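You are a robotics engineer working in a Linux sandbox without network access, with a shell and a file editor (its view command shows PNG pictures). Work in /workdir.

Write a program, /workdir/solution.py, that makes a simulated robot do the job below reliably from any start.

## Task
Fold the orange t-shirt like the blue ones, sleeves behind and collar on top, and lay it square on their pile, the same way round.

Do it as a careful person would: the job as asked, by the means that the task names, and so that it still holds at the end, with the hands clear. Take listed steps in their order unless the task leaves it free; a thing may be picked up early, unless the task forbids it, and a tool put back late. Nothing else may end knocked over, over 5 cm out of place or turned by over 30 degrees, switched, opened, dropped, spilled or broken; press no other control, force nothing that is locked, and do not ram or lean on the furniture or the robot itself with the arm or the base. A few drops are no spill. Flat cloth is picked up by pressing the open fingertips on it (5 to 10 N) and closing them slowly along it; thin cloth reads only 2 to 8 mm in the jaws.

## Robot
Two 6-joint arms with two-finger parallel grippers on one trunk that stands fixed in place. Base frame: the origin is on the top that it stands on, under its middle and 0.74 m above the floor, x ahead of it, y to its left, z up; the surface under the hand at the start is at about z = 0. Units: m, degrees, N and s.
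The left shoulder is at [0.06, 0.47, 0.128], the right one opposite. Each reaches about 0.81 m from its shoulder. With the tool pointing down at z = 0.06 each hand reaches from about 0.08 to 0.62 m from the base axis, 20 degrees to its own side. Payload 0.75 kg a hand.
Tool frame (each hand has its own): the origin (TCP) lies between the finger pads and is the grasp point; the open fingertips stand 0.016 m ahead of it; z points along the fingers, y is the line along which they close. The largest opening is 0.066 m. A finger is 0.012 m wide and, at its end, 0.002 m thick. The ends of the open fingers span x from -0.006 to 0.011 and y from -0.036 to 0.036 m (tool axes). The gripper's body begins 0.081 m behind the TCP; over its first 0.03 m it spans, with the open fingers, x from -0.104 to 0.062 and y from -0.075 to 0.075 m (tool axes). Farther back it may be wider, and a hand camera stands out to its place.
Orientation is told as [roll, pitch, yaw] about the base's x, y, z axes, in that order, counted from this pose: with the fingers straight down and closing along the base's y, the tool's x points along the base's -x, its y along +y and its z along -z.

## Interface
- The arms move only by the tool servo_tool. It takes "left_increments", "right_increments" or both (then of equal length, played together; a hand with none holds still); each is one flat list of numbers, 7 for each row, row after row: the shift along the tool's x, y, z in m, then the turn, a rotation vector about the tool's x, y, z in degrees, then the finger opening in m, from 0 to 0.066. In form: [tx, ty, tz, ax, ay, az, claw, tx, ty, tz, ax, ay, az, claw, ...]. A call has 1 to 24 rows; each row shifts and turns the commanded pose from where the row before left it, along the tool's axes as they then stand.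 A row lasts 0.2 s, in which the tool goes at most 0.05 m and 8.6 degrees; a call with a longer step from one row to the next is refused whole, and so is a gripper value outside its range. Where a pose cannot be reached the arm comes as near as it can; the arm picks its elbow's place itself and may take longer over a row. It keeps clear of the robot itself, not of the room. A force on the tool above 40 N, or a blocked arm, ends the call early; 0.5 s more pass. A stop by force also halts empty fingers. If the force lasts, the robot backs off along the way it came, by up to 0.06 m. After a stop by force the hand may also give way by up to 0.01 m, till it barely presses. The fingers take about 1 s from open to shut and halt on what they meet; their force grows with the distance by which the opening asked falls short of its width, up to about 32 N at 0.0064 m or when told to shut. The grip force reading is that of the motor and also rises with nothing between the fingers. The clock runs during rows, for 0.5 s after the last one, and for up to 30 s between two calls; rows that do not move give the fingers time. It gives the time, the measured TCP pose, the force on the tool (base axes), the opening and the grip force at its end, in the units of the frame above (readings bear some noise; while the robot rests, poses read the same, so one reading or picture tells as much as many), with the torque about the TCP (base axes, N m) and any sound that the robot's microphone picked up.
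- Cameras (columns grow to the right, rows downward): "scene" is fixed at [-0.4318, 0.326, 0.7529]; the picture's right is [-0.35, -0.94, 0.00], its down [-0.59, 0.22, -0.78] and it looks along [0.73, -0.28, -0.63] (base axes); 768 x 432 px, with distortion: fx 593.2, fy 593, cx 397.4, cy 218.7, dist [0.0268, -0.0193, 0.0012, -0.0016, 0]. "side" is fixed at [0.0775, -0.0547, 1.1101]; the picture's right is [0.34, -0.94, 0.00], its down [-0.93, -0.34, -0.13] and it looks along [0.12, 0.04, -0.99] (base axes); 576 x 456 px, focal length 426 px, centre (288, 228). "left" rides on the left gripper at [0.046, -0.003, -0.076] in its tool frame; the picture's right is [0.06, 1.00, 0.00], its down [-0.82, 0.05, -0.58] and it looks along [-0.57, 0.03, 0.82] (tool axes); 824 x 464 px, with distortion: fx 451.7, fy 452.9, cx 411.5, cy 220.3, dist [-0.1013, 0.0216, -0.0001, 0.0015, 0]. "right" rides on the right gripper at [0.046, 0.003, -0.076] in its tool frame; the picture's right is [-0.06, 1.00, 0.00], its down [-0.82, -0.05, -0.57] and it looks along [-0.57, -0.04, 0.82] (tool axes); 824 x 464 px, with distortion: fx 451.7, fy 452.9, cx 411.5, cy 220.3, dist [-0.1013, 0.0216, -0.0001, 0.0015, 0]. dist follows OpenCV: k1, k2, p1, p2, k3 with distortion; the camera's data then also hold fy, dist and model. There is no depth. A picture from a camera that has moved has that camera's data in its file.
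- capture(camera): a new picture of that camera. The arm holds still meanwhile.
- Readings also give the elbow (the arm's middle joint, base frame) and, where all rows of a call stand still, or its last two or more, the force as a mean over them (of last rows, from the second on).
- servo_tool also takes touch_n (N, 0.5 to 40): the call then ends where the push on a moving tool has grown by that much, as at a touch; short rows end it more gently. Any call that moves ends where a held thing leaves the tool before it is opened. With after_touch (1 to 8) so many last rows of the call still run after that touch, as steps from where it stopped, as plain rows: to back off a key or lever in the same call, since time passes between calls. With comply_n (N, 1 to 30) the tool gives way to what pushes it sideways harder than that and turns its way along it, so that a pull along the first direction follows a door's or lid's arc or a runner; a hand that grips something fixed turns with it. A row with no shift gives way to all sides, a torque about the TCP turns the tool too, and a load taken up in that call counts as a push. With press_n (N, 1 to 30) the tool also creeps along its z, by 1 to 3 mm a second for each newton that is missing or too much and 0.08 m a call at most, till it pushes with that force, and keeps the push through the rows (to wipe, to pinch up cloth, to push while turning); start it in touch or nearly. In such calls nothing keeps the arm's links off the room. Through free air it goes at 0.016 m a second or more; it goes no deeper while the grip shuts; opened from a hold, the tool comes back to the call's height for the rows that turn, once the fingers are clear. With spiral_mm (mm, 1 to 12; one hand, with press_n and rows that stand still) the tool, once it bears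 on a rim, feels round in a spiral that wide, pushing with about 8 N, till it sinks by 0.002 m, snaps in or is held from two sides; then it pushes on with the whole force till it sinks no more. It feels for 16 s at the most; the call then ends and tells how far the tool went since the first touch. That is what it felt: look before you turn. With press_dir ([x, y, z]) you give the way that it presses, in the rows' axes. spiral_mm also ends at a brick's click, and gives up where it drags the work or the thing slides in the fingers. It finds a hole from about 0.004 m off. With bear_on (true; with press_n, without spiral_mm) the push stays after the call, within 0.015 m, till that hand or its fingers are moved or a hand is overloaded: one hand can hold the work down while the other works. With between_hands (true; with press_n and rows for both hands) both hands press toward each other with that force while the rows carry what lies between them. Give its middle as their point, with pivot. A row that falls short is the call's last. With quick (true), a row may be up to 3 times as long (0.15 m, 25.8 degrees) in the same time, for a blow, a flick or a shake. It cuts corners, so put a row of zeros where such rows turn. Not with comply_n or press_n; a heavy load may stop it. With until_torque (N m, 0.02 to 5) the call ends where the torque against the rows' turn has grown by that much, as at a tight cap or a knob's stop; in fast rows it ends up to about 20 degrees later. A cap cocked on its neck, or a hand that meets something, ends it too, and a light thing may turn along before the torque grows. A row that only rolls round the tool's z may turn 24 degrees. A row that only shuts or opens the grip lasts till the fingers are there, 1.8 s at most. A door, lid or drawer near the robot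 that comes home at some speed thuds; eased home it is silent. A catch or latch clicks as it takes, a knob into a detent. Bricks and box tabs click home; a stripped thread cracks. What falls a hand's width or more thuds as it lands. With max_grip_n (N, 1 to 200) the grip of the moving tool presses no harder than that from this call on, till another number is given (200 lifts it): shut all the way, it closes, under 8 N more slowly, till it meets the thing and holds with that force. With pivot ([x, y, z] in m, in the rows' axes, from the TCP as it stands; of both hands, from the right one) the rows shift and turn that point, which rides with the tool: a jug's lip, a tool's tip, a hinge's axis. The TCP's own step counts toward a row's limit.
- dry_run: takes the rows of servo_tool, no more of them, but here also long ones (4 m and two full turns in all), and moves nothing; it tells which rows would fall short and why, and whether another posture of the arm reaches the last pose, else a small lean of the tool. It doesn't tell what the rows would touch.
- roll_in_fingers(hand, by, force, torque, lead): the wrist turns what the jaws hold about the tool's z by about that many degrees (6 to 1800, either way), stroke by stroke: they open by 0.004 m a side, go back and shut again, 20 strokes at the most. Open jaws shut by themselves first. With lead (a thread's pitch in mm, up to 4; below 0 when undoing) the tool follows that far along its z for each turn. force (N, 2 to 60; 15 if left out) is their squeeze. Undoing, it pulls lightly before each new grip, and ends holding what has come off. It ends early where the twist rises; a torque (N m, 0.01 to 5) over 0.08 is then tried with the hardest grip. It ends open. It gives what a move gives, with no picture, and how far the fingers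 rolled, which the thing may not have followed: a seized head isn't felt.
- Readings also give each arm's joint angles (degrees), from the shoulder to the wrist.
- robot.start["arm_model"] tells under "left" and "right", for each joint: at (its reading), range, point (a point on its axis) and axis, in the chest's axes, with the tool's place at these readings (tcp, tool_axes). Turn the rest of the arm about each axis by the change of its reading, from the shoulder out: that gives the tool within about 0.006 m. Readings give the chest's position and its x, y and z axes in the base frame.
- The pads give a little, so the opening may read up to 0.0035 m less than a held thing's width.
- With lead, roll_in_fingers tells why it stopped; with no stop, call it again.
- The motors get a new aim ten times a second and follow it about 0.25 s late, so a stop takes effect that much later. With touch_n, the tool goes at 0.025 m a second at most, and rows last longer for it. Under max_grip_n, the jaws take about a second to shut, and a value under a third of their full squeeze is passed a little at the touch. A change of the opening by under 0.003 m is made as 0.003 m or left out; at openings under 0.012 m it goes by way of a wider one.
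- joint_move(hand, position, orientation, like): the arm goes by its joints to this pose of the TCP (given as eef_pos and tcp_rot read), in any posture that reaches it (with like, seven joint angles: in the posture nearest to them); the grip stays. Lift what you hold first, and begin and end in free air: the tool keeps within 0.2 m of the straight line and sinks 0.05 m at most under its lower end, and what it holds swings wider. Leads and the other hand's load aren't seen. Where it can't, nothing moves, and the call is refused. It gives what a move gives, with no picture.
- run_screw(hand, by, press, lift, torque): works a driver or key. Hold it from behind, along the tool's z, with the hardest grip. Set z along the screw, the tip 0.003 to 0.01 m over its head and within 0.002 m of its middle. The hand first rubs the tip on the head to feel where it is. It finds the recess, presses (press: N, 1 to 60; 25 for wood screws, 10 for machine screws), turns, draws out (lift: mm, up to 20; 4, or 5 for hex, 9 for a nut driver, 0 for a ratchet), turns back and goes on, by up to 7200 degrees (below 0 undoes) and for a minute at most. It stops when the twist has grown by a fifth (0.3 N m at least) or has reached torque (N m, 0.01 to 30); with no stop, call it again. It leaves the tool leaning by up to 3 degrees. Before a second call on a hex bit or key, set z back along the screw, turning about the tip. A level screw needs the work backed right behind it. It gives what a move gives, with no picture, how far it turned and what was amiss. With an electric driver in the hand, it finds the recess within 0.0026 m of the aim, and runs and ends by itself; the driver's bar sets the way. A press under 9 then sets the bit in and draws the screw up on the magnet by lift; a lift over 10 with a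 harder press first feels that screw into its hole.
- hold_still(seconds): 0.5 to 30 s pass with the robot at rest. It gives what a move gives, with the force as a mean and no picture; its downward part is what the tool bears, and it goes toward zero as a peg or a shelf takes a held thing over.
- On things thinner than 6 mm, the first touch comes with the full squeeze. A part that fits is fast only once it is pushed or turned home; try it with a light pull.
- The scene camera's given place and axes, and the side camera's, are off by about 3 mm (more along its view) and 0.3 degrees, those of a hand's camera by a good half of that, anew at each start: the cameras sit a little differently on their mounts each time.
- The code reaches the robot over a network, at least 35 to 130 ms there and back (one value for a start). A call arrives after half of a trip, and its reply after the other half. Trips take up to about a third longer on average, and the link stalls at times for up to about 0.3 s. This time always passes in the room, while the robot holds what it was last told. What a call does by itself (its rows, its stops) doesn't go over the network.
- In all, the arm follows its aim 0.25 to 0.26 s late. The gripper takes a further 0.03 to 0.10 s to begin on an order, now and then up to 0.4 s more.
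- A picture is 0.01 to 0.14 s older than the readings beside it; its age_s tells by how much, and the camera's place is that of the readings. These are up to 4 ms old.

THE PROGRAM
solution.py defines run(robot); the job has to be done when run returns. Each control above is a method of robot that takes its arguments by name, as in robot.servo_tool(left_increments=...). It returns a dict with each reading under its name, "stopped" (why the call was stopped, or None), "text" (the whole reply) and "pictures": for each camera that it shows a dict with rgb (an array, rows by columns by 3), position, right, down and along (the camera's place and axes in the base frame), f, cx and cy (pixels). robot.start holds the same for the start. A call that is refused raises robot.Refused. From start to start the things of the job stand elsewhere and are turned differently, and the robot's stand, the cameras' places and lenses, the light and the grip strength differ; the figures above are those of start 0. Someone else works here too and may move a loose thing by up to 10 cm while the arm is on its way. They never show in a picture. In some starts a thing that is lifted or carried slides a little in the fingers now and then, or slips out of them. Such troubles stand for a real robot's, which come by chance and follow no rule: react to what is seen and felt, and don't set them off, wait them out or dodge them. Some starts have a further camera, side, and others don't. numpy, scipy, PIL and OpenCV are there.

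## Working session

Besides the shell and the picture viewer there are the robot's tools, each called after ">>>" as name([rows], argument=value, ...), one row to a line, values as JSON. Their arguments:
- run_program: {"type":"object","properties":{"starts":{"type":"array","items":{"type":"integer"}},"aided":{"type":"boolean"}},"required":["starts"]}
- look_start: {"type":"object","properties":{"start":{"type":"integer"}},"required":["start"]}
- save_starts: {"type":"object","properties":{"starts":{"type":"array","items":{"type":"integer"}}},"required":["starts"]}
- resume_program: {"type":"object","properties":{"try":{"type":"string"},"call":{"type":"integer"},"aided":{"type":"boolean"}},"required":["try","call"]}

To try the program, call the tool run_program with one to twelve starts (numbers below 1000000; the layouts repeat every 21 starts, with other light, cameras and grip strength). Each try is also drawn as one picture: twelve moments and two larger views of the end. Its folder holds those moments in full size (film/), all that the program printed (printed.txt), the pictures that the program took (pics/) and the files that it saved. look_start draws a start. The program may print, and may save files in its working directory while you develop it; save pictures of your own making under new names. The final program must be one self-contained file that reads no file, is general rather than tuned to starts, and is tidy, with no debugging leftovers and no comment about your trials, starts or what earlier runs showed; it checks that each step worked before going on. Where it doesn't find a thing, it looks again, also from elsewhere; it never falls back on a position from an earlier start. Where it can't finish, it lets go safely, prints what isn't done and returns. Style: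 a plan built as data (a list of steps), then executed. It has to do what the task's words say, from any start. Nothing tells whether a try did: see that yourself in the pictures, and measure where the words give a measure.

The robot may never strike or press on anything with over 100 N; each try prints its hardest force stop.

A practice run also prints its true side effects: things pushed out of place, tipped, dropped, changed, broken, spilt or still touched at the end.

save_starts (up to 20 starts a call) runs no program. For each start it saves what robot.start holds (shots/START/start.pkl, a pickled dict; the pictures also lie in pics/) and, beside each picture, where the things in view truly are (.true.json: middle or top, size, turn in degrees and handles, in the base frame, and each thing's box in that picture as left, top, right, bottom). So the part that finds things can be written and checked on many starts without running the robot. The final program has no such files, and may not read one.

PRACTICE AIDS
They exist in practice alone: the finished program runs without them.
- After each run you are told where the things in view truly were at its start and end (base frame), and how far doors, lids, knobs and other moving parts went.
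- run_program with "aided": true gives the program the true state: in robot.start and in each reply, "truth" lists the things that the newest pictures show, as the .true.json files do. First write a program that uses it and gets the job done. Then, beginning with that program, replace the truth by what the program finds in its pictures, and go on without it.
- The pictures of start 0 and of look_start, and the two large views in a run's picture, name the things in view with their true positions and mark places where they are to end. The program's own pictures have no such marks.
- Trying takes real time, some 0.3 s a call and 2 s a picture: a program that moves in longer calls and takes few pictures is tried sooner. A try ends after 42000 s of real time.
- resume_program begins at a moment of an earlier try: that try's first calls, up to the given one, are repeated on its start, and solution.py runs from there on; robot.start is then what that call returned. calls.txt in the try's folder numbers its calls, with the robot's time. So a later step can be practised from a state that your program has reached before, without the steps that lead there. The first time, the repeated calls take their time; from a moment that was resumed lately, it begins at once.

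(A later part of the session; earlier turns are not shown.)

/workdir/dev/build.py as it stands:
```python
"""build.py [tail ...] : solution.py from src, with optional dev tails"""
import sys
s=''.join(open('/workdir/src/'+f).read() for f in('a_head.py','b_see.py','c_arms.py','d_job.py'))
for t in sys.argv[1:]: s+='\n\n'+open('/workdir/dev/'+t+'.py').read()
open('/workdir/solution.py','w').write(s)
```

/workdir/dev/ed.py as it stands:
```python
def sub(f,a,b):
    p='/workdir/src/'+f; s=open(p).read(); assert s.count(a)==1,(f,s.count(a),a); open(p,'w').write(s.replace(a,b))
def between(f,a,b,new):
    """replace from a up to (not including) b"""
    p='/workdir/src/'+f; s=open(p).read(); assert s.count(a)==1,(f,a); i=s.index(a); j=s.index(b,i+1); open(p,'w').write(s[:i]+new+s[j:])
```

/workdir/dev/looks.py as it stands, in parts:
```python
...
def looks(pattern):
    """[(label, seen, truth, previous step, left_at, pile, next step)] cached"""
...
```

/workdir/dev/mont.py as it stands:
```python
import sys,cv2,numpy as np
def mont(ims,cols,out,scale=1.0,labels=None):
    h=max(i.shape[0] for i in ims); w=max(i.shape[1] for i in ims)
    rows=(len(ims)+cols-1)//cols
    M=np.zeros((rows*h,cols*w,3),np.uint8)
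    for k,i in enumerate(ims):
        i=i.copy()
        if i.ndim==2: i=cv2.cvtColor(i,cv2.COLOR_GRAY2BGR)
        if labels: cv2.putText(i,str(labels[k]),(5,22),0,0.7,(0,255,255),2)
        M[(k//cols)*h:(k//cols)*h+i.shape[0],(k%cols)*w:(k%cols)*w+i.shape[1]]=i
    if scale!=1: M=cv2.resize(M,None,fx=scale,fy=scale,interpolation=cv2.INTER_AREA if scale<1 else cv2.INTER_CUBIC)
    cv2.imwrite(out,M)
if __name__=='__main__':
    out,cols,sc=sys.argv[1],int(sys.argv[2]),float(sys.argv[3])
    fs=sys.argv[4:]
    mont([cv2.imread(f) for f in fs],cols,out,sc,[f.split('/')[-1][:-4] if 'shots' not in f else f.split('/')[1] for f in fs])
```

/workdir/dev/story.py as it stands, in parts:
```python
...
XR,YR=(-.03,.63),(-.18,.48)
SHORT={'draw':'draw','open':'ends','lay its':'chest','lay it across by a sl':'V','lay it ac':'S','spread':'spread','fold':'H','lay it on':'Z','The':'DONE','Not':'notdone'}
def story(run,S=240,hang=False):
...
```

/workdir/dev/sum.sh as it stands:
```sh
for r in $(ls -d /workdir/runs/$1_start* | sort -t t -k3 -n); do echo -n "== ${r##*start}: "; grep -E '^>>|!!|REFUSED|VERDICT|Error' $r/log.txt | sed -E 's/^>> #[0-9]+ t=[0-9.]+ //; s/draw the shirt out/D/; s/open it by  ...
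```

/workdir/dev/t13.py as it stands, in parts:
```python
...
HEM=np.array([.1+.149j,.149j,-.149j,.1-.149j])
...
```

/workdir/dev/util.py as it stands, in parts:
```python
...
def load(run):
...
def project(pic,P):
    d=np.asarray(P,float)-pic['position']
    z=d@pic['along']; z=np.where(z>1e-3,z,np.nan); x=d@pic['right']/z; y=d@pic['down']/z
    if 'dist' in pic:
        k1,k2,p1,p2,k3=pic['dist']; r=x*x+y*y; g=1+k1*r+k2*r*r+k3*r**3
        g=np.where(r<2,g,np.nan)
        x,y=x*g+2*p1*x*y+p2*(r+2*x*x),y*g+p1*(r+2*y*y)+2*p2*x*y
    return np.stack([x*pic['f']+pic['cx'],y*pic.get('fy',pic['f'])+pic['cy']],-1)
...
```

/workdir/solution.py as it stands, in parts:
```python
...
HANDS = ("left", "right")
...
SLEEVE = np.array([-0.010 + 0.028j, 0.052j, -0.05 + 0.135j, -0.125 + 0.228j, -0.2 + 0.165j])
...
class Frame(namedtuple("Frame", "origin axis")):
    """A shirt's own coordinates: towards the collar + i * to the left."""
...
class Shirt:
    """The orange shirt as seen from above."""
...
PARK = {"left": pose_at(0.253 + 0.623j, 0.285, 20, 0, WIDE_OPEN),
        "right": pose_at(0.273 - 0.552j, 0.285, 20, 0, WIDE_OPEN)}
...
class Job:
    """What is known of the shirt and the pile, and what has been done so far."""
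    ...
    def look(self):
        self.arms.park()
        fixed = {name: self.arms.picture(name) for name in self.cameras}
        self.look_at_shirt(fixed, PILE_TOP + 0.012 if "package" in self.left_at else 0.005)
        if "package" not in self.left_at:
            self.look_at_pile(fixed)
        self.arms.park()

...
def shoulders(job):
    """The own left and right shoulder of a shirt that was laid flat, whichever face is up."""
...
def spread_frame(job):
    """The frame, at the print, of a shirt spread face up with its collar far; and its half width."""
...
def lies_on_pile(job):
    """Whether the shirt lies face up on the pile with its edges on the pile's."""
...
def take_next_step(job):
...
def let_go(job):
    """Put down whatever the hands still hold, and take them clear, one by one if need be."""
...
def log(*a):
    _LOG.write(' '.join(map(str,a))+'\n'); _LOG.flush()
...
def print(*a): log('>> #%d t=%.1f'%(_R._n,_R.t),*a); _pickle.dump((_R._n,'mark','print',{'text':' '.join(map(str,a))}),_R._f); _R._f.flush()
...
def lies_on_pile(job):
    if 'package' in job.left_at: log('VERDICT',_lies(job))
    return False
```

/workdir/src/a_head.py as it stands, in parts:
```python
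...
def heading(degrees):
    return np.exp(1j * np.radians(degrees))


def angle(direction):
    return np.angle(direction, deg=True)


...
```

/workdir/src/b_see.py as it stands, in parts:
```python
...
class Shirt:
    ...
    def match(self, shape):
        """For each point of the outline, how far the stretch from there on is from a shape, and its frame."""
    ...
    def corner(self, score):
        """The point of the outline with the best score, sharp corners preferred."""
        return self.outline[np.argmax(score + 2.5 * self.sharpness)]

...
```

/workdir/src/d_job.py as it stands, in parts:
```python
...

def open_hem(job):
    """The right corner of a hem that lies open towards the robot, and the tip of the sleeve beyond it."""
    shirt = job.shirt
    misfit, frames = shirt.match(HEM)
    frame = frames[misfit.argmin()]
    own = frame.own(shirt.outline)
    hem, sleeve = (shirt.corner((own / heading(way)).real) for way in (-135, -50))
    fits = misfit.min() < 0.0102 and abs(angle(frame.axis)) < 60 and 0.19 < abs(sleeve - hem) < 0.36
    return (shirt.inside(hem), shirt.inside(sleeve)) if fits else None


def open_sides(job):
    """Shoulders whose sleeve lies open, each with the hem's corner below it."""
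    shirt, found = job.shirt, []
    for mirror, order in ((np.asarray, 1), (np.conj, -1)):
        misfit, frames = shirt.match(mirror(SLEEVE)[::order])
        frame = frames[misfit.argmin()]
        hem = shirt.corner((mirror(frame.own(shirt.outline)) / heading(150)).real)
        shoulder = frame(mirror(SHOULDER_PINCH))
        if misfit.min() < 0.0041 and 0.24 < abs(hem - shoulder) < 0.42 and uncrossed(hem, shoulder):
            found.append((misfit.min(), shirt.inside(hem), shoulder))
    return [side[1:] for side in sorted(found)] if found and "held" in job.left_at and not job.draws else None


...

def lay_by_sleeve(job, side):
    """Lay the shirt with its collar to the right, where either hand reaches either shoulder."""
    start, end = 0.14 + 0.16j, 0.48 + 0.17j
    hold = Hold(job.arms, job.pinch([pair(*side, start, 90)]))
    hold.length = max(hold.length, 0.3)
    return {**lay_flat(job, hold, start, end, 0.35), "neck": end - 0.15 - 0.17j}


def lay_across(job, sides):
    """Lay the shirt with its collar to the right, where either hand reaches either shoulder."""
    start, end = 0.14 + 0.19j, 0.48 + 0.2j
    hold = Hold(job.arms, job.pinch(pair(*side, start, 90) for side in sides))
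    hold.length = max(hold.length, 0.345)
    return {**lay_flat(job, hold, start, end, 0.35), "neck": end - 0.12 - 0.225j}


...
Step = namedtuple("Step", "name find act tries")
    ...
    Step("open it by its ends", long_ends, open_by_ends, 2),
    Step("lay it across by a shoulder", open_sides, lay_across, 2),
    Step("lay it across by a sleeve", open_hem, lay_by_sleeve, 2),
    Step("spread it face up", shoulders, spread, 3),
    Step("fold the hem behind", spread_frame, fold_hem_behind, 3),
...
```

View /workdir/view/b.png

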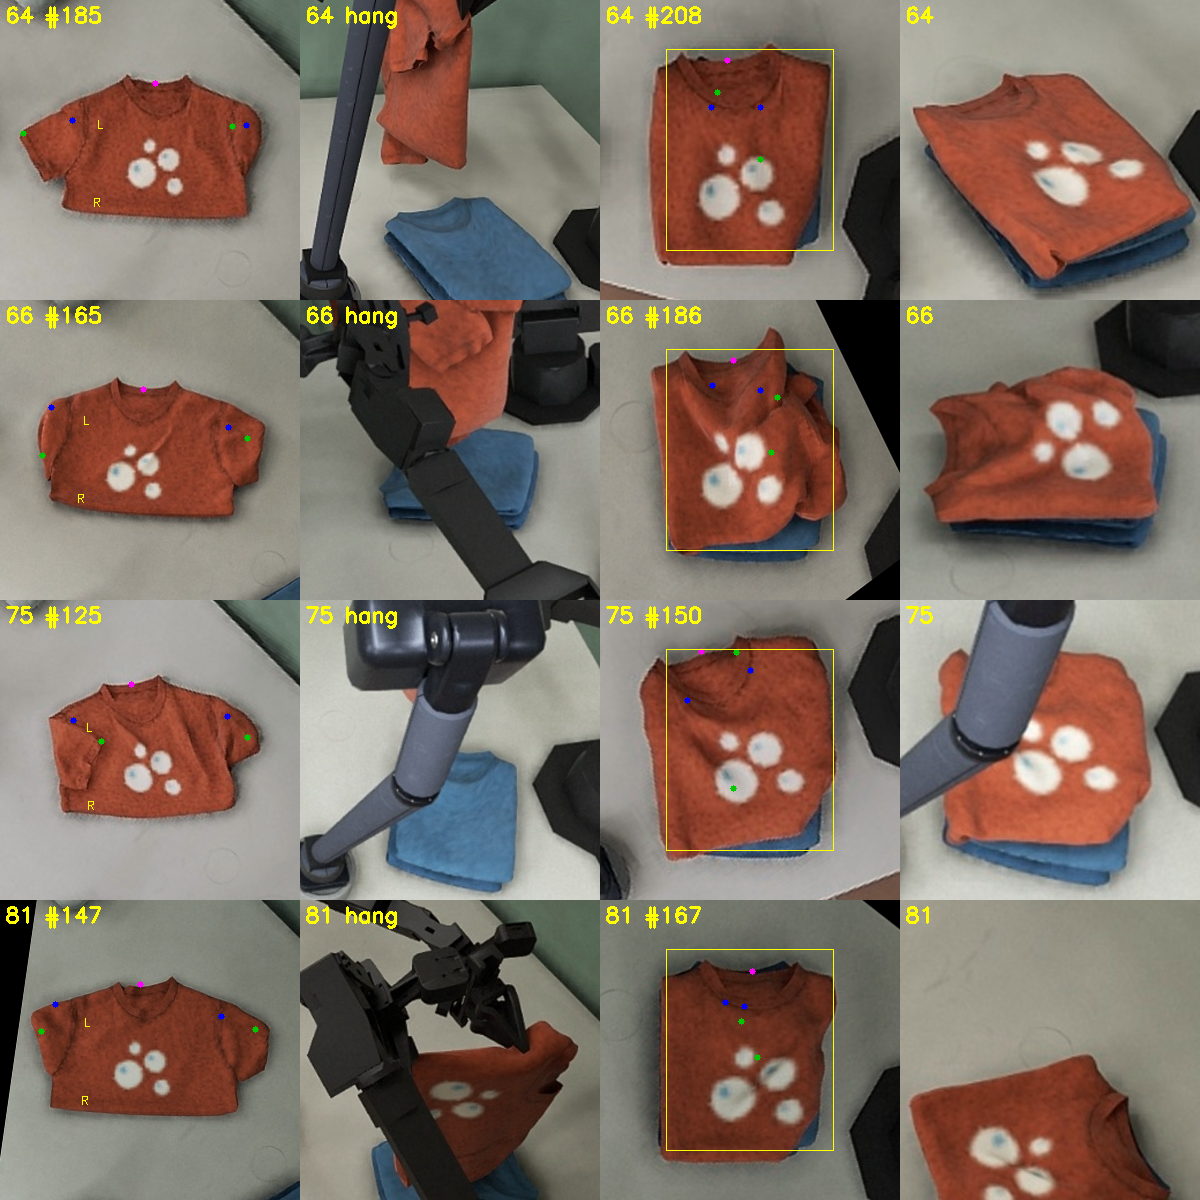

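```bash
cd /workdir; for f in e15 e16 e18 e20 e22 e23 e24; do echo "=== $f"; cat dev/$f.py | cut -c1-230; done | head -120; ls runs/016_start7 runs/020_start7; cat dev/util.py | cut -c1-200
```

```text
=== e15
def run(robot):
    robot=Logged(robot); robot.pile={'centre':[.232,-.139,.03],'yaw':-62.}; b=Bot(robot); b.cmd={h:PARK[h].copy() for h in SH}
    m=look(b,'begin'); G=Frame((.247,.075),55)
    m=halve(b,m,(1,0),G)
    F,q=hem_frame(m,G.u); L=span(q,b=.06)[1]; W=.093; a0,a1=.024,L-.05
    tipl=-q[:,1].min(); log('L',L,'tip',tipl)
    b.lean={'left':12,'right':-28}
    pinch(b,{'left':(F(a1,W),F.u,.036,-12),'right':(F(a0,W),F.u,.036,22)})
    H=Hold(b,F,.012); mid=(a0+a1)/2
    H.go([H.at(shift(H.F,0,-.06),.2),H.at(shift(H.F,0,-.12),.42)],wait=1); snap(b,'side')
    T=Frame(robot.pile['centre'],robot.pile['yaw']+90)
    m=zlay(b,H,shift(T,mid-L/2),W,min(max(tipl,.22),.25))
=== e16
def ZH(robot,b,m):
    F,q=hem_frame(m,(1,0)); W=.097; nk=np.mean([span(q,b=x)[1] for x in(-.055,.055)]); c=span(q,a=nk-.17).mean()
    pinch(b,{'left':(F(span(q,b=c-W)[1]-.018,c-W),F.u,.034,0),'right':(F(.018,-W),F.u,.034,0)})
    H=Hold(b,F); H.extra=.378-H.D; log('D',H.D); T=Frame((.345,.175),3)
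    s=W+.25-.018; edge=W+.15-.018; b0=.044-(s-edge)-.02
    H.go([H.at(shift(H.F,0,.03),.2),H.at(shift(T,0,b0),s+.04)],wait=2); H.trim(); snap(b,'side')
    H.go([H.at(shift(T,0,b0+.005),s),H.at(shift(T,0,.058),edge)],speed=.025); snap(b,'edge')
    H.go([H.at(shift(T,0,.082),edge-.05),H.at(shift(T,0,.05),edge-.1),H.at(shift(T,0,-.045),.06,T.u,(15,25)),H.at(shift(T,0,-.08),.016,T.u,(25,40))],speed=.025); snap(b,'laid')
    letgo(b,SH,.02); park(b); m=look(b,'strip')
    F,q=hem_frame(m,T.u); L=np.mean([span(q,b=x)[1] for x in(-.055,.055)]); low=L-.225; e=span(q,a=low); log('L',L)
    pinch(b,{'left':(F(low,e[1]-.022),-F.v,.034,30),'right':(F(low,e[0]+.022),F.v,.034,33)})
    H=Hold(b,F,.012); G=H.F
    H.go([H.at(shift(G,.05),.07),H.at(shift(G,.09),.125)],speed=.03); snap(b,'tent')
    H.go([H.at(shift(G,.02),.10),H.at(shift(G,-.08),.06,G.v,(-15,-15)),H.at(shift(G,-.17),.035,G.v,(-30,-30)),H.at(shift(G,-.185),.022,G.v,(-30,-30))],speed=.03); snap(b,'half laid')
    letgo(b,SH,.02); park(b); m=look(b,'package')
    F,q=hem_frame(m,G.u); L=np.mean([span(q,b=x)[1] for x in(-.055,.055)]); a=L-.055; e=span(q,a=a); log('L',L,e)
    pinch(b,{'left':(F(a,e[1]-.026),None,.04,15),'right':(F(a,e[0]+.026),None,.04,42)},force=12)
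    H=Hold(b,F,.01); P=Frame(robot.pile['centre'],robot.pile['yaw']+90); h=a-.012
    H.go([H.at(shift(H.F,-.07),.1),H.at(shift(H.F,-.13),h+.085)],speed=.03,wait=1); snap(b,'package')
    H.go([H.at(shift(P,-.125),h+.075)],speed=.035,wait=2); H.trim(); snap(b,'over')
    H.go([H.at(shift(P,-.12),h+.042),H.at(shift(P,-.115+h*.7),.042+h*.3+.025),H.at(shift(P,-.112+a),.042+.022)],speed=.025); snap(b,'end')
    letgo(b,SH,.022); park(b); look(b,'done')
def HZ(robot,b,m):
    F,q=hem_frame(m,(1,0)); low=.188; e=span(q,a=low); G=Frame((.228,.088),45)
    pinch(b,{'left':(F(low,e[1]-.018),F.v,.034,0),'right':(F(low,e[0]+.018),F.v,.034,0)})
    H=Hold(b,F,.02)
    H.go([H.at(H.F,.12),H.at(shift(G,.245),.25)],wait=1)
    H.go([H.at(shift(G,.24),.225),H.at(shift(G,.06),.06,G.v,(-15,-20)),H.at(shift(G,.01),.016,G.v,(-25,-40))],speed=.035)
    letgo(b,SH,.02); park(b); m=look(b,'half')
    F,q=hem_frame(m,G.u); L=span(q,b=.06)[1]; W=.093; a0,a1=.022,L-.055; log('L',L)
    pinch(b,{'left':(F(a1,W),F.u,.036,-12),'right':(F(a0,W),F.u,.036,22)})
    H=Hold(b,F,.015); T=shift(Frame(robot.pile['centre'],robot.pile['yaw']+90),(a0+a1)/2-L/2); top=.042; edge=W+.15-.018
    H.go([H.at(shift(H.F,0,-.06),.2),H.at(shift(T,0,.16),top+edge+.09)],wait=1); H.trim(); snap(b,'side')
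    H.go([H.at(shift(T,0,.07),top+edge+.01),H.at(shift(T,0,.02),top+edge-.03),H.at(shift(T,0,-.095),top+edge-.035)],speed=.025); snap(b,'edge')
    H.go([H.at(shift(T,0,-.095),top+edge-.065),H.at(shift(T,0,-.05),top+edge-.11),H.at(shift(T,0,.05),top+.06,T.u,(-35,-5)),H.at(shift(T,0,.082),top+.022,T.u,(-45,-10))],speed=.025); snap(b,'laid')
    letgo(b,SH,.02); park(b); look(b,'done')
def run(robot):
    robot=Logged(robot); robot.pile={'centre':[.232,-.139,.03],'yaw':-62.}; b=Bot(robot); b.cmd={h:PARK[h].copy() for h in SH}
    m=look(b,'begin')
    (HZ if int(_os.getcwd().split('/')[-1][:3])%2 else ZH)(robot,b,m)
=== e18
def strip(robot,b,m):
    F,q=hem_frame(m,(1,0)); W=.097; nk=np.mean([span(q,b=x)[1] for x in(-.055,.055)]); c=span(q,a=nk-.17).mean()
    pinch(b,{'left':(F(span(q,b=c-W)[1]-.018,c-W),F.u,.034,0),'right':(F(.018,-W),F.u,.034,0)})
    H=Hold(b,F); H.extra=.378-H.D; log('D',H.D); T=Frame((.345,.175),3)
    s=W+.25-.018; edge=W+.15-.018; b0=.044-(s-edge)-.02
    H.go([H.at(shift(H.F,0,.03),.2),H.at(shift(T,0,b0),s+.04)],wait=2); H.trim()
    H.go([H.at(shift(T,0,b0+.005),s),H.at(shift(T,0,.068),edge)],speed=.025)
    H.go([H.at(shift(T,0,.092),edge-.05),H.at(shift(T,0,.06),edge-.1),H.at(shift(T,0,-.045),.06,T.u,(15,25)),H.at(shift(T,0,-.08),.016,T.u,(25,40))],speed=.025)
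    letgo(b,SH,.02); park(b); return look(b,'strip'),T
def run(robot):
    robot=Logged(robot); robot.pile={'centre':[.232,-.139,.03],'yaw':-62.}; b=Bot(robot); b.cmd={h:PARK[h].copy() for h in SH}
    m,T=strip(robot,b,look(b,'begin'))
    F,q,L=strip_frame(m,T.u); low=L-.224; e=span(q,a=low)
    pinch(b,{'left':(F(low,e[1]-.02),-F.v,.034,30),'right':(F(low,e[0]+.02),F.v,.034,33)})
    H=Hold(b,F,.012); G=H.F; P=Frame(robot.pile['centre'],robot.pile['yaw']+90)
    if int(_os.getcwd().split('/')[-1][:3])%2:
        H.go([H.at(shift(G,.04),.1),H.at(shift(G,.08),.28)],speed=.04,wait=1); snap(b,'fold')
        H.go([H.at(shift(P,.14),.27)],wait=2); H.trim(); snap(b,'over')
        H.go([H.at(shift(P,.13),.245),H.at(shift(P,-.04),.11,P.v,(-15,-15)),H.at(shift(P,-.10),.042+.02,P.v,(-30,-30))],speed=.025); snap(b,'end')
        letgo(b,SH,.02); park(b); look(b,'done'); return
    H.go([H.at(shift(G,.05),.07),H.at(shift(G,.09),.125)],speed=.03); snap(b,'tent')
    H.go([H.at(shift(G,.02),.10),H.at(shift(G,-.08),.06,G.v,(-10,-10)),H.at(shift(G,-.17),.035,G.v,(-20,-20)),H.at(shift(G,-.185),.022,G.v,(-20,-20))],speed=.03); snap(b,'half laid')
    letgo(b,SH,.02); park(b); m=look(b,'package')
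    F,q,L=strip_frame(m,G.u); a=L-.058; e=span(q,a=a)
    pinch(b,{'left':(F(a,e[1]-.026),None,.04,15),'right':(F(a,e[0]+.026),None,.04,42)},force=12)
    H=Hold(b,F,.01); h=a-.012
    H.go([H.at(shift(H.F,-.07),.1),H.at(shift(H.F,-.13),h+.085)],speed=.03,wait=1); snap(b,'package')
    H.go([H.at(shift(P,-.125),h+.075)],speed=.035,wait=2); H.trim(); snap(b,'over')
    H.go([H.at(shift(P,-.12),h+.042),H.at(shift(P,-.115+h*.7),.042+h*.3+.025),H.at(shift(P,-.112+a),.042+.022)],speed=.025); snap(b,'end')
    letgo(b,SH,.022); park(b); look(b,'done')
=== e20
def strip(robot,b,m):
    F,q=hem_frame(m,(1,0)); W=.097; nk=np.mean([span(q,b=x)[1] for x in(-.055,.055)]); c=span(q,a=nk-.17).mean()
    pinch(b,{'left':(F(span(q,b=c-W)[1]-.018,c-W),F.u,.034,0),'right':(F(.018,-W),F.u,.034,0)})
    H=Hold(b,F); H.extra=.378-H.D; log('D',H.D); T=Frame((.345,.175),3)
    s=W+.25-.018; edge=W+.15-.018; b0=.044-(s-edge)-.02
    H.go([H.at(shift(H.F,0,.03),.2),H.at(shift(T,0,b0),s+.04)],wait=2); H.trim()
    H.go([H.at(shift(T,0,b0+.005),s),H.at(shift(T,0,.068),edge)],speed=.025)
    H.go([H.at(shift(T,0,.092),edge-.05),H.at(shift(T,0,.06),edge-.1),H.at(shift(T,0,-.045),.06,T.u,(15,25)),H.at(shift(T,0,-.08),.016,T.u,(25,40))],speed=.025)
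    letgo(b,SH,.02); park(b); return look(b,'strip'),T

def run(robot):
    robot=Logged(robot); robot.pile={'centre':[.232,-.139,.03],'yaw':-62.}; b=Bot(robot); b.cmd={h:PARK[h].copy() for h in SH}
    PARK['left']=V([.1,.68,.25],10,0,.066)
    m,T=strip(robot,b,look(b,'begin'))
    F,q,L=strip_frame(m,T.u); low=L-.232; e=span(q,a=low)
    pinch(b,{'left':(F(low,e[1]-.02),-F.v,.034,30),'right':(F(low,e[0]+.02),F.v,.034,33)})
    H=Hold(b,F,.012); G=H.F; P=Frame(robot.pile['centre'],robot.pile['yaw']+90)
    if int(_os.getcwd().split('/')[-1][:3])%2:
        H.go([H.at(shift(G,.05),.07),H.at(shift(G,.1),.125)],speed=.03)
        H.go([H.at(shift(G,.05),.10),H.at(shift(G,-.0),.055,G.v,(-10,-10)),H.at(shift(G,-.03),.025,G.v,(-20,-20))],speed=.03)
        letgo(b,SH,.02); park(b); m=look(b,'package')
        F,q,L=strip_frame(m,G.u); a=.026; e=span(q,a=a)
        pinch(b,{'left':(F(a,e[1]-.026),-F.v,.04,30),'right':(F(a,e[0]+.026),F.v,.04,33)},force=12)
        H=Hold(b,F,.012); G=H.F; h=.16
        H.go([H.at(shift(G,.03),.08),H.at(shift(G,.085),h+.01)],speed=.03,wait=1); H.trim(); snap(b,'semi')
        H.go([H.at(Frame(P(.2,.14),20),h),H.at(shift(P,.15,-.01),h)],speed=.03); snap(b,'beyond')
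        H.go([H.at(shift(P,.09),h+.015),H.at(shift(P,.02),h+.02)],speed=.025); snap(b,'climb')
        H.go([H.at(shift(P,-.05),.12),H.at(shift(P,-.098),.042+.028)],speed=.025); snap(b,'end')
        letgo(b,SH,.02); park(b); look(b,'done'); return
    H.go([H.at(shift(G,.03),.09),H.at(shift(G,.06),.15)],speed=.03); H.trim()
    H.go([H.at(shift(G,.06),.185)],speed=.03); snap(b,'tent')
    H.go([H.at(shift(G,-.01),.17),H.at(shift(G,-.07),.125),H.at(shift(G,-.115),.065,G.v,(-10,-10)),H.at(shift(G,-.14),.022,G.v,(-20,-20))],speed=.03); snap(b,'half laid')
    letgo(b,SH,.02); park(b); m=look(b,'package')
    F,q,L=strip_frame(m,G.u); a=L-.065; e=span(q,a=a)
runs/016_start7:
calls.txt
film
film.png
log.pkl
log.txt
pics
printed.txt
solution.py

runs/020_start7:
calls.txt
film
film.png
log.pkl
log.txt
pics
printed.txt
solution.py
import pickle,cv2,numpy as np,json,sys
sys.path.insert(0,'/workdir/dev')
from mont import mont
np.set_printoptions(precision=3,suppress=True,linewidth=200)
def load(run):
    out=[]
    with open(run+'/log.pkl','rb') as f:
        while True:
            try: n,name,kw,d=pickle.load(f)
            except EOFError: break
            if isinstance(d,dict):
                for c,p in (d.get('pictures') or {}).items():
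                    p['rgb']=cv2.imdecode(p['rgb'],1)
            out.append((n,name,kw,d))
    return out
def project(pic,P):
    d=np.asarray(P,float)-pic['position']
    z=d@pic['along']; z=np.where(z>1e-3,z,np.nan); x=d@pic['right']/z; y=d@pic['down']/z
    if 'dist' in pic:
        k1,k2,p1,p2,k3=pic['dist']; r=x*x+y*y; g=1+k1*r+k2*r*r+k3*r**3
        g=np.where(r<2,g,np.nan)
        x,y=x*g+2*p1*x*y+p2*(r+2*x*x),y*g+p1*(r+2*y*y)+2*p2*x*y
    return np.stack([x*pic['f']+pic['cx'],y*pic.get('fy',pic['f'])+pic['cy']],-1)
def ortho(pic,z=0,res=.002,x=(-.2,.7),y=(-.65,.85)):
    X,Y=np.meshgrid(np.arange(x[1],x[0],-res),np.arange(y[1],y[0],-res),indexing='ij')
    uv=np.nan_to_num(project(pic,np.stack([X,Y,X*0+z],-1)),nan=-9).astype(np.float32)
    im=cv2.remap(pic['rgb'],uv[...,0],uv[...,1],cv2.INTER_LINEAR)[...,::-1].copy()
    return im
def grid(im,res=.002,x=(-.2,.7),y=(-.65,.85)):
    for a in np.arange(-.2,.9,.1):
        for b in np.arange(-.7,.9,.1):
            cv2.drawMarker(im,(int(round((y[1]-b)/res)),int(round((x[1]-a)/res))),(0,255,255) if abs(a)>1e-6 or abs(b)>1e-6 else (0,0,255),0,5,1)
    return im
```

```bash
cd /workdir; sed -n 36,45p runs/052_start72/calls.txt | cut -c1-100; for s in 67 66 64 81 75; do echo $s; grep -n -E 'look|^>>' runs/052_start$s/log.txt | cut -d: -f2 | cut -c1-60 | tr '\n' '|'; echo; done; sed -n 160,167p runs/052_start66/calls.txt | cut -c1-100; sed -n 180,187p runs/052_start64/calls.txt | cut -c1-100
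cat > /tmp/e3.py <<'EOF'
import sys; sys.path.insert(0,'/workdir/dev')
from ed import *
between('d_job.py','def open_hem(job):','def open_sides(job):','''def open_hem(job):
    """The left corner of a hem that lies open towards the robot, and the sleeve across the shirt from it."""
    shirt = job.shirt
    misfit, frames = shirt.match(HEM)
    frame = frames[misfit.argmin()]
    own = frame.own(shirt.outline)
    hem, sleeve = (shirt.corner((own / heading(way)).real) for way in (135, -50))
    fits = misfit.min() < 0.011 and abs(angle(frame.axis)) < 60 and abs(sleeve - hem) > 0.36
    return (hem, sleeve) if fits else None


''')
between('d_job.py','def lay_by_sleeve(job, side):','def lay_across(job, sides):','')
sub('d_job.py','''    Step("lay it across by a shoulder", open_sides, lay_across, 2),
    Step("lay it across by a sleeve", open_hem, lay_by_sleeve, 2),
''','''    Step("open it by hem and sleeve", open_hem, open_by_ends, 2),
    Step("lay it across by a shoulder", open_sides, lay_across, 2),
''')
EOF
python3 /tmp/e3.py; sed -i 's#s/lay it across by a sleeve/V/;#s/lay it across by a sleeve/V/; s/open it by hem and sleeve/C/;#' dev/sum.sh; sed -i "s/'open':'ends'/'open it by hem':'C','open':'ends'/" dev/story.py; cat dev/t13.py | cut -c1-220
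```

```text
36 49.9 s servo_tool
37 50.0 s capture
38 51.7 s servo_tool
39 53.0 s servo_tool
40 55.5 s servo_tool
41 55.5 s capture
42 55.6 s capture
43 56.0 s dry_run
44 56.0 s dry_run
45 58.9 s servo_tool
67
#5 t=3.3 real=3 look top 0.071 open 0.2|>> #5 t=3.3 draw the shirt out|#22 t=28.7 real=193 look top 0.039 open 0.42|>> #22 t=28.7 open it by its ends|#45 t=56.9 real=723 look top 0.053 open 0.65|>> #45 t=56.9 lay it across by a sleeve|#69 t=88.6 real=1559 look top 0.043 open 0.74|>> #69 t=88.6 lay it across by a shoulder|#92 t=120.0 real=1912 look top 0.029 open 0.72|>> #92 t=120.0 draw the shirt out|#109 t=150.0 real=2210 look top 0.044 open 0.39|>> #109 t=150.0 open it by its ends|#132 t=178.6 real=2542 look top 0.054 open 0.46|>> #132 t=178.6 draw the shirt out|#148 t=203.2 real=2790 look top 0.046 open 0.36|>> #148 t=203.2 open it by its ends|#172 t=237.7 real=3218 look top 0.06 open 0.41|>> #172 t=237.7 draw the shirt out|#188 t=260.1 real=3450 look top 0.068 open 0.32|>> #188 t=260.1 draw the shirt out|#205 t=284.1 real=3700 look top 0.045 open 0.34|>> #205 t=284.1 open it by its ends|#229 t=319.4 real=4215 look top 0.057 open 0.26|>> #229 t=319.4 Not done|
66
#5 t=3.7 real=4 look top 0.071 open 0.2|>> #5 t=3.7 draw the shirt out|#22 t=33.0 real=364 look top 0.036 open 0.46|>> #22 t=33.0 open it by its ends|#42 t=56.0 real=975 look top 0.052 open 0.7|>> #42 t=56.0 lay it across by a sleeve|>> #46 t=59.7   a place was out of reach|#53 t=66.4 real=991 look top 0.052 open 0.7|>> #53 t=66.4 lay it across by a sleeve|>> #56 t=69.5   stopped in row 9 (left hand)|#63 t=76.1 real=1004 look top 0.052 open 0.7|>> #63 t=76.1 draw the shirt out|#80 t=104.8 real=1641 look top 0.05 open 0.35|>> #80 t=104.8 open it by its ends|#100 t=127.3 real=1889 look top 0.05 open 0.43|>>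 #100 t=127.3 lay it across by a shoulder|#124 t=164.9 real=2320 look top 0.039 open 0.73|>> #124 t=164.9 spread it face up|#145 t=189.8 real=2613 look top 0.03 open 0.89|>> #145 t=189.8 fold the hem behind|#165 t=218.1 real=2949 look top 0.031 open 0.51|>> #165 t=218.1 lay it on the pile with the sleeves behind|#186 t=250.4 real=3472 look top 0.103 open 0.28|>> #186 t=250.4 draw the shirt out|#210 t=285.2 real=3906 look top 0.068 open 0.2|>> #210 t=285.2 Not done|
64
#5 t=3.2 real=4 look top 0.071 open 0.2|>> #5 t=3.2 draw the shirt out|#22 t=30.0 real=478 look top 0.054 open 0.3|>> #22 t=30.0 draw the shirt out|#42 t=66.2 real=1296 look top 0.053 open 0.35|>> #42 t=66.2 draw the shirt out|#59 t=90.1 real=1790 look top 0.051 open 0.31|>> #59 t=90.1 open it by its ends|#81 t=125.7 real=2393 look top 0.052 open 0.39|>> #81 t=125.7 draw the shirt out|#98 t=153.0 real=2705 look top 0.047 open 0.52|>> #98 t=153.0 open it by its ends|#119 t=181.1 real=3088 look top 0.051 open 0.51|>> #119 t=181.1 lay it across by a shoulder|#140 t=209.7 real=3344 look top 0.029 open 0.77|>> #140 t=209.7 spread it face up|#163 t=242.7 real=3769 look top 0.031 open 0.85|>> #163 t=242.7 fold the hem behind|#185 t=268.8 real=4081 look top 0.033 open 0.53|>> #185 t=268.8 lay it on the pile with the sleeves behind|#208 t=299.7 real=4446 look top 0.085 open 0.3|>> #208 t=299.7 draw the shirt out|#229 t=326.7 real=4622 look top 0.065 open 0.28|>> #229 t=326.7 Not done|
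81
#5 t=3.6 real=4 look top 0.071 open 0.2|>> #5 t=3.6 draw the shirt out|#22 t=32.5 real=421 look top 0.043 open 0.41|>> #22 t=32.5 open it by its ends|#43 t=59.8 real=1209 look top 0.056 open 0.59|>> #43 t=59.8 draw the shirt out|#60 t=84.3 real=1686 look top 0.047 open 0.37|>> #60 t=84.3 open it by its ends|#81 t=111.5 real=2077 look top 0.052 open 0.44|>> #81 t=111.5 lay it across by a shoulder|#104 t=147.9 real=2492 look top 0.034 open 0.81|>> #104 t=147.9 spread it face up|#128 t=181.5 real=2862 look top 0.031 open 0.91|>> #128 t=181.5 fold the hem behind|#147 t=203.4 real=3093 look top 0.033 open 0.53|>> #147 t=203.4 lay it on the pile with the sleeves behind|#167 t=233.3 real=3602 look top 0.093 open 0.27|>> #167 t=233.3 draw the shirt out|#188 t=259.2 real=3983 look top 0.067 open 0.25|>> #188 t=259.2 draw the shirt out|#205 t=286.5 real=4303 look top 0.061 open 0.31|>> #205 t=286.5 draw the shirt out|#220 t=309.4 real=4505 look top 0.056 open 0.37|>> #220 t=309.4 Not done|
75
#5 t=3.0 real=3 look top 0.071 open 0.2|>> #5 t=3.0 draw the shirt out|#23 t=32.3 real=618 look top 0.057 open 0.32|>> #23 t=32.3 draw the shirt out|#40 t=56.1 real=1276 look top 0.045 open 0.43|>> #40 t=56.1 open it by its ends|#62 t=85.0 real=1892 look top 0.053 open 0.45|>> #62 t=85.0 lay it across by a shoulder|#83 t=108.3 real=2112 look top 0.026 open 0.8|>> #83 t=108.3 spread it face up|#104 t=138.2 real=2534 look top 0.034 open 0.87|>> #104 t=138.2 fold the hem behind|#125 t=165.7 real=2827 look top 0.037 open 0.47|>> #125 t=165.7 lay it on the pile with the sleeves behind|#150 t=206.1 real=3403 look top 0.079 open 0.32|>> #150 t=206.1 draw the shirt out|>> #175 t=237.7   the right hand holds no cloth|#183 t=251.0 real=3880 look top 0.079 open 0.32|>> #183 t=251.0 draw the shirt out|#205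 t=280.4 real=4212 look top 0.066 open 0.29|>> #205 t=280.4 draw the shirt out|#223 t=303.5 real=4380 look top 0.057 open 0.35|>> #223 t=303.5 open it by its ends|#243 t=331.2 real=4610 look top 0.069 open 0.51|>> #243 t=331.2 Not done|
160 212.4 s capture
161 214.1 s servo_tool
162 215.5 s servo_tool
163 218.1 s servo_tool
164 218.1 s capture
165 218.2 s capture
166 218.6 s dry_run
167 218.6 s dry_run
180 263.6 s capture
181 264.7 s servo_tool
182 266.1 s servo_tool
183 268.8 s servo_tool
184 268.9 s capture
185 269.0 s capture
186 269.5 s dry_run
187 269.6 s dry_run
from looks import *
import solution as S
mm=lambda z:'(%4d %4d)'%(round(1000*z.real),round(1000*z.imag))
HEM=np.array([.1+.149j,.149j,-.149j,.1-.149j])
for l in looks('038*')+looks('037*'):
    if not l['prev'].startswith(('open','lay it ac','spread','!')): continue
    t=l['truth']; sh=S.Shirt(l['seen']/100.)
    C=np.array([c[0]+1j*c[1] for c in t['own_corners']])
    m,f=sh.match(HEM); F=f[m.argmin()]; ok=max(abs(C[:2]-F(.149j)).min(),abs(C[:2]-F(-.149j)).min())<.04
    s='%-8s %-6s hem %.1f %s'%(l['label'],l['prev'][:6],1000*m.min(),'TRUE ' if ok else 'false')
    if m.min()<.012: s+=' %s ax %4d slv %s'%(mm(F.origin),S.angle(F.axis),' '.join(mm(F.own(c)) for c in sorted(C[2:],key=lambda c:F.own(c).imag)))
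    for mirror, order in ((np.asarray, 1), (np.conj, -1)):
        m,f=sh.match(mirror(S.SLEEVE)[::order]); i=m.argmin(); F=f[i]
        if m[i]<.0065:
            n=abs(np.diff(S.SLEEVE)); a,b=n[:-1].sum(),n[-1]
            m2,_=sh.match(mirror(np.array([-a*1j,0,-b]))[::order])
            d=abs(C-F(mirror(S.SLEEVE[3]))); k=d.argmin()
            s+='  | slv %.1f corner %.1f %s'%(1000*m[i],1000*np.roll(m2,3-i)[:7].min(),('HEM' if k<2 else 'SLV') if d[k]<.06 else '-')
    print(s)
```

```bash
cd /workdir; cat dev/looks.py | cut -c1-200; cat > dev/rs.py <<'EOF'
RUN=int(_os.getcwd().split('/')[-1].split('_')[0]) if '_start' in _os.getcwd() else 0
RS=dict(steps=3,left_at={'held':.465+.195j},draws=0)
def _run(robot):
    job=Job(robot); job.cameras=['side','scene']; job.left_at=dict(RS['left_at']); job.draws=RS['draws']
    for h in HANDS: job.arms.sent[h]=PARK[h].copy()
    job.arms.astray.clear()
    if 'pile' in RS: job.pile=Frame(*RS['pile'])
    for k in range(RS['steps']+1):
        try:
            job.look()
            if 'package' in job.left_at: log('VERDICT',lies_on_pile(job)); break
            if k<RS['steps']: take_next_step(job)
        except (Trouble,robot.Refused) as t: print('  %s'%t); let_go(job)
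EOF
python3 dev/build.py; cat > dev/t16.py <<'EOF'
from looks import *
import solution as S, types
for l in looks(sys.argv[1]):
    if not l['prev'].startswith(('open','lay it ac','spread','!')): continue
    t=l['truth']; sh=S.Shirt(l['seen']/100.); C=np.array([c[0]+1j*c[1] for c in t['own_corners']])
    job=types.SimpleNamespace(shirt=sh,left_at=l.get('left_at',{}),draws=0,missed=[])
    m,f=sh.match(S.HEM); s='%-8s %-6s hem %.1f'%(l['label'],l['prev'][:6],1000*m.min())
    r=S.open_hem(job)
    if r: s+=' C(%s)'%','.join('%s%d'%('hhss'[abs(C-p).argmin()],1000*abs(C-p).min()) for p in r)
    for mirror, order in ((np.asarray, 1), (np.conj, -1)):
        m,f=sh.match(mirror(S.SLEEVE)[::order]); i=m.argmin(); F=f[i]
        if m[i]<.0075:
            d=abs(C-F(mirror(S.SLEEVE[3]))); k=d.argmin(); dn=abs(complex(*t['neck'][:2])-F(0))
            s+='  | slv %.1f %s neck %d'%(1000*m[i],('HEM' if k<2 else 'SLV') if d[k]<.06 else '-',1000*dn)
    if S.open_sides(job): s+='  S'
    if S.shoulders(job): s+='  P'
    if S.spread_frame(job): s+='  H'
    print(s)
EOF
cd dev; python3 t16.py '052*'
```

```text
import sys,glob,os; sys.path.insert(0,'/workdir/dev'); sys.path.insert(0,'/workdir')
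from util import *
def looks(pattern):
    """[(label, seen, truth, previous step, left_at, pile, next step)] cached"""
    out=[]
    for run in sorted(glob.glob('/workdir/runs/'+pattern)):
        c=run+'/looks.pkl'
        if not os.path.exists(c):
            L=[]; prev=''
            for n,name,kw,d in load(run):
                if name!='mark': continue
                if kw=='print':
                    if not d['text'].startswith(' '): prev=d['text']; L[-1]['next']=prev
                    else: prev='!'+prev
                if kw=='look': L.append(dict(label='%s#%d'%(run.split('start')[-1],n),seen=d['seen'],truth=d['truth_now'],prev=prev,left_at=d['left_at'],pile=d['pile'],next=''))
            pickle.dump(L,open(c,'wb'))
        out+=pickle.load(open(c,'rb'))
    return out
def draw(S,sh,l,marks=(),size=200,text=''):
    im=np.full(S.CELLS+(3,),200,np.uint8); im[abs(sh.seen)<.5]=120; im[sh.seen>.5]=(60,110,220)
    px=lambda p:(int(round((p-S.CORNER).imag/S.CELL)),int(round((p-S.CORNER).real/S.CELL)))
    t=l['truth']
    if t:
        for p,c in zip(t['own_corners']+[t['neck']],[(255,0,0),(255,0,0),(0,200,0),(0,200,0),(255,0,255)]): cv2.circle(im,px(p[0]+1j*p[1]),4,c,-1)
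    for m,c in marks:
        m=np.atleast_1d(m)
        if len(m)==1: cv2.circle(im,px(m[0]),7,c,2)
        else: cv2.polylines(im,[np.array([px(p) for p in m])],False,c,2)
    im=cv2.resize(im[25:345,170:490][::-1,::-1],(size,size),interpolation=cv2.INTER_AREA)
    cv2.putText(im,l['label'],(2,11),0,.4,(0,0,0),1); cv2.putText(im,text,(2,size-4),0,.4,(0,0,0),1); return im
64#81    open i hem 28.4  | slv 5.0 SLV neck 65  | slv 5.1 - neck 233
64#119   open i hem 14.5  | slv 3.6 SLV neck 10  S
64#140   lay it hem 7.8  | slv 6.1 HEM neck 374  | slv 4.6 HEM neck 199  P
64#163   spread hem 7.1 C(h9,s86)  | slv 4.9 HEM neck 208  | slv 4.8 HEM neck 400  P  H
66#42    open i hem 5.9 C(h5,s27)  | slv 6.2 HEM neck 301  | slv 5.5 HEM neck 136
66#53    !lay i hem 6.1 C(h7,s27)  | slv 6.2 HEM neck 301  | slv 5.5 HEM neck 136
66#63    !lay i hem 6.0 C(h6,s27)  | slv 6.2 HEM neck 301  | slv 5.5 HEM neck 133
66#100   open i hem 11.5  | slv 3.8 SLV neck 14  S
66#124   lay it hem 16.4  P
66#145   spread hem 7.8 C(h10,s55)  | slv 5.8 HEM neck 186  | slv 5.3 HEM neck 386  P  H
67#45    open i hem 6.0 C(h8,s43)  | slv 5.9 HEM neck 130  | slv 6.4 HEM neck 127
67#69    lay it hem 5.5  | slv 5.2 HEM neck 203  | slv 3.8 HEM neck 126  S
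67#92    lay it hem 16.5
67#132   open i hem 21.3  | slv 5.6 HEM neck 347
67#172   open i hem 15.9  | slv 6.7 SLV neck 185
67#229   open i hem 16.7
68#43    open i hem 8.5 C(h9,s21)  | slv 6.0 HEM neck 134  | slv 5.3 HEM neck 199
68#64    lay it hem 10.3  | slv 6.1 HEM neck 208  | slv 5.8 HEM neck 360  P
68#85    spread hem 12.9  | slv 5.9 HEM neck 143  | slv 4.1 HEM neck 322  S
68#105   lay it hem 15.0  | slv 5.9 SLV neck 7
68#159   open i hem 16.7  | slv 3.3 SLV neck 0  S
68#182   lay it hem 16.6  | slv 6.6 HEM neck 202  P
68#203   spread hem 5.9 C(h19,s58)  | slv 3.9 HEM neck 278  | slv 5.6 HEM neck 133
68#225   lay it hem 7.4  | slv 5.4 HEM neck 143  | slv 5.5 HEM neck 365  P
70#42    open i hem 9.8 C(h4,s37)  | slv 4.4 HEM neck 255  | slv 6.2 HEM neck 273
70#64    lay it hem 13.3  | slv 5.3 - neck 219  | slv 5.8 HEM neck 280
70#100   open i hem 13.7  | slv 6.8 HEM neck 302  | slv 5.4 HEM neck 42
70#135   open i hem 17.0
70#187   open i hem 17.0
72#42    open i hem 6.7 C(h7,s29)  | slv 6.5 HEM neck 204  | slv 6.2 HEM neck 149
72#63    lay it hem 5.9  | slv 5.0 HEM neck 313  | slv 3.3 HEM neck 74  S
72#86    lay it hem 17.7  | slv 4.4 SLV neck 16
72#154   open i hem 12.5
72#191   open i hem 14.3
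74#38    open i hem 8.4 C(h13,s37)  | slv 6.4 HEM neck 137  | slv 6.6 HEM neck 200
74#59    lay it hem 5.6  | slv 5.2 HEM neck 195  | slv 2.9 HEM neck 73  S
74#95    open i hem 16.4  | slv 5.1 SLV neck 82  | slv 5.7 - neck 222
74#134   open i hem 4.9 C(h14,s7)  | slv 5.1 HEM neck 192  | slv 5.1 HEM neck 153
74#155   lay it hem 8.8  | slv 5.2 SLV neck 5  | slv 4.4 HEM neck 388
74#191   open i hem 19.2
75#62    open i hem 14.0  | slv 3.7 SLV neck 12  S
75#83    lay it hem 4.1  | slv 5.4 HEM neck 396  | slv 4.8 HEM neck 207  P
75#104   spread hem 6.6 C(h13,s28)  | slv 4.9 HEM neck 197  | slv 4.5 HEM neck 396  P  H
75#183   !draw  hem 30.4  | slv 2.5 - neck 43  | slv 5.3 - neck 267
75#243   open i hem 8.8  | slv 4.6 HEM neck 105  | slv 3.6 HEM neck 354  S
77#45    open i hem 6.4 C(h6,s8)  | slv 5.1 HEM neck 125  | slv 5.1 HEM neck 275
77#66    lay it hem 6.4  | slv 4.8 HEM neck 380  | slv 3.1 HEM neck 133  S  P
77#86    spread hem 14.2  | slv 4.6 HEM neck 183  | slv 4.5 HEM neck 335  P
77#107   spread hem 19.1  | slv 4.0 HEM neck 123
77#143   open i hem 18.5
77#177   open i hem 15.9  | slv 3.9 HEM neck 157
77#211   open i hem 17.3  | slv 3.9 SLV neck 8  | slv 7.5 SLV neck 9  S
81#43    open i hem 11.9  | slv 6.2 HEM neck 204
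81#81    open i hem 13.4  | slv 2.9 SLV neck 14  S
81#104   lay it hem 6.7  | slv 6.4 HEM neck 374  | slv 4.8 HEM neck 206  P
81#128   spread hem 3.9 C(h4,s36)  | slv 5.7 HEM neck 200  | slv 4.8 HEM neck 399  P  H
82#51    open i hem 19.9  | slv 7.1 HEM neck 316
82#92    open i hem 7.6 C(h14,s14)  | slv 4.0 HEM neck 135  | slv 6.7 HEM neck 289
82#118   lay it hem 7.2  | slv 4.1 SLV neck 4  | slv 5.7 HEM neck 178  S
82#144   lay it hem 3.9  | slv 4.7 HEM neck 405  | slv 4.1 HEM neck 397  P
82#170   spread hem 6.2 C(h12,s107)  | slv 6.3 HEM neck 372  | slv 4.6 HEM neck 211
82#212   open i hem 16.2  | slv 2.8 SLV neck 12  S
82#239   lay it hem 6.5  | slv 5.8 HEM neck 388  | slv 5.5 HEM neck 198  P
82#267   spread hem 6.6 C(h10,s12)  | slv 4.7 HEM neck 330  | slv 6.6 HEM neck 138
83#122   open i hem 11.1
83#162   open i hem 12.9  | slv 4.3 SLV neck 15
83#200   open i hem 22.1
```

```bash
cd /workdir/dev; cat > t17.py <<'EOF'
"""t17.py out run:from:to ... : scene crops of hangs and looks in a range"""
from util import *
ims=[];lab=[]
for spec in sys.argv[2:]:
    run,a,b=spec.split(':'); last={}
    for n,name,kw,d in load('/workdir/runs/'+run):
        if name!='mark': last.update(d.get('pictures') or {}); continue
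        if int(a)<=n<=int(b) and kw in('hang','look'):
            pic=last['scene']; u,v=project(pic,[.33,.18,.12]).astype(int); w=170; x0=min(max(u-w,0),768-2*w); y0=min(max(v-w,0),432-2*w)
            ims.append(pic['rgb'][y0:y0+2*w,x0:x0+2*w,::-1].copy()); lab.append('%s #%d %s'%(run.split('start')[-1],n,kw))
mont(ims,4,sys.argv[1],1,lab)
EOF
python3 t17.py /workdir/view/b.png 052_start68:182:203 052_start82:144:170 052_start82:239:267 052_start81:104:128; grep -h -A30 'spread it face up' ../runs/052_start82/log.txt | grep -E 'press|hold' | head -8 | cut -c1-150
```

```text
    press #154 t=214.7 left [0.219 0.047 0.004] [-0.  0. 64.] err [-2. -2.  9.] F [1.5, -3.1, 11.5] op 0.035 0.4
    press #154 t=214.7 right [0.472 0.023 0.008] [ 19. -16. -39.] err [ 4. -1. 15.] F [2.6, 5.1, 10.7] op 0.035 0.0
    hold #157 t=225.6 left [0.205 0.31  0.427] [ 14.   0. -40.] err [ 0. -3. -3.] F [-2.5, -0.7, -8.7] op 0.0022 18.6
    hold #157 t=225.6 right [0.21  0.054 0.421] [  46.    0. -140.] err [ 5.  8. -9.] F [4.8, 14.1, 11.2] op 0.0034 24.6
    hold #159 t=229.4 left [0.476 0.311 0.022] [ -1.   0. -66.] err [-9. -3.  2.] F [-10.5, 2.8, 0.8] op 0.0022 18.8
    hold #159 t=229.4 right [0.478 0.049 0.024] [  23.   -0. -122.] err [-7.  3.  4.] F [-6.5, -6.1, 1.8] op 0.0034 25.2
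    press #176 t=254.8 left [0.134 0.032 0.004] [ -0.   0. -64.] err [-1. -1. 10.] F [0.3, -4.6, 13.2] op 0.0397 1.0
    press #198 t=291.4 left [0.148 0.245 0.003] [ 0.  0. 30.] err [ 0. -3.  8.] F [-1.3, 0.8, 21.3] op 0.0363 0.1
```

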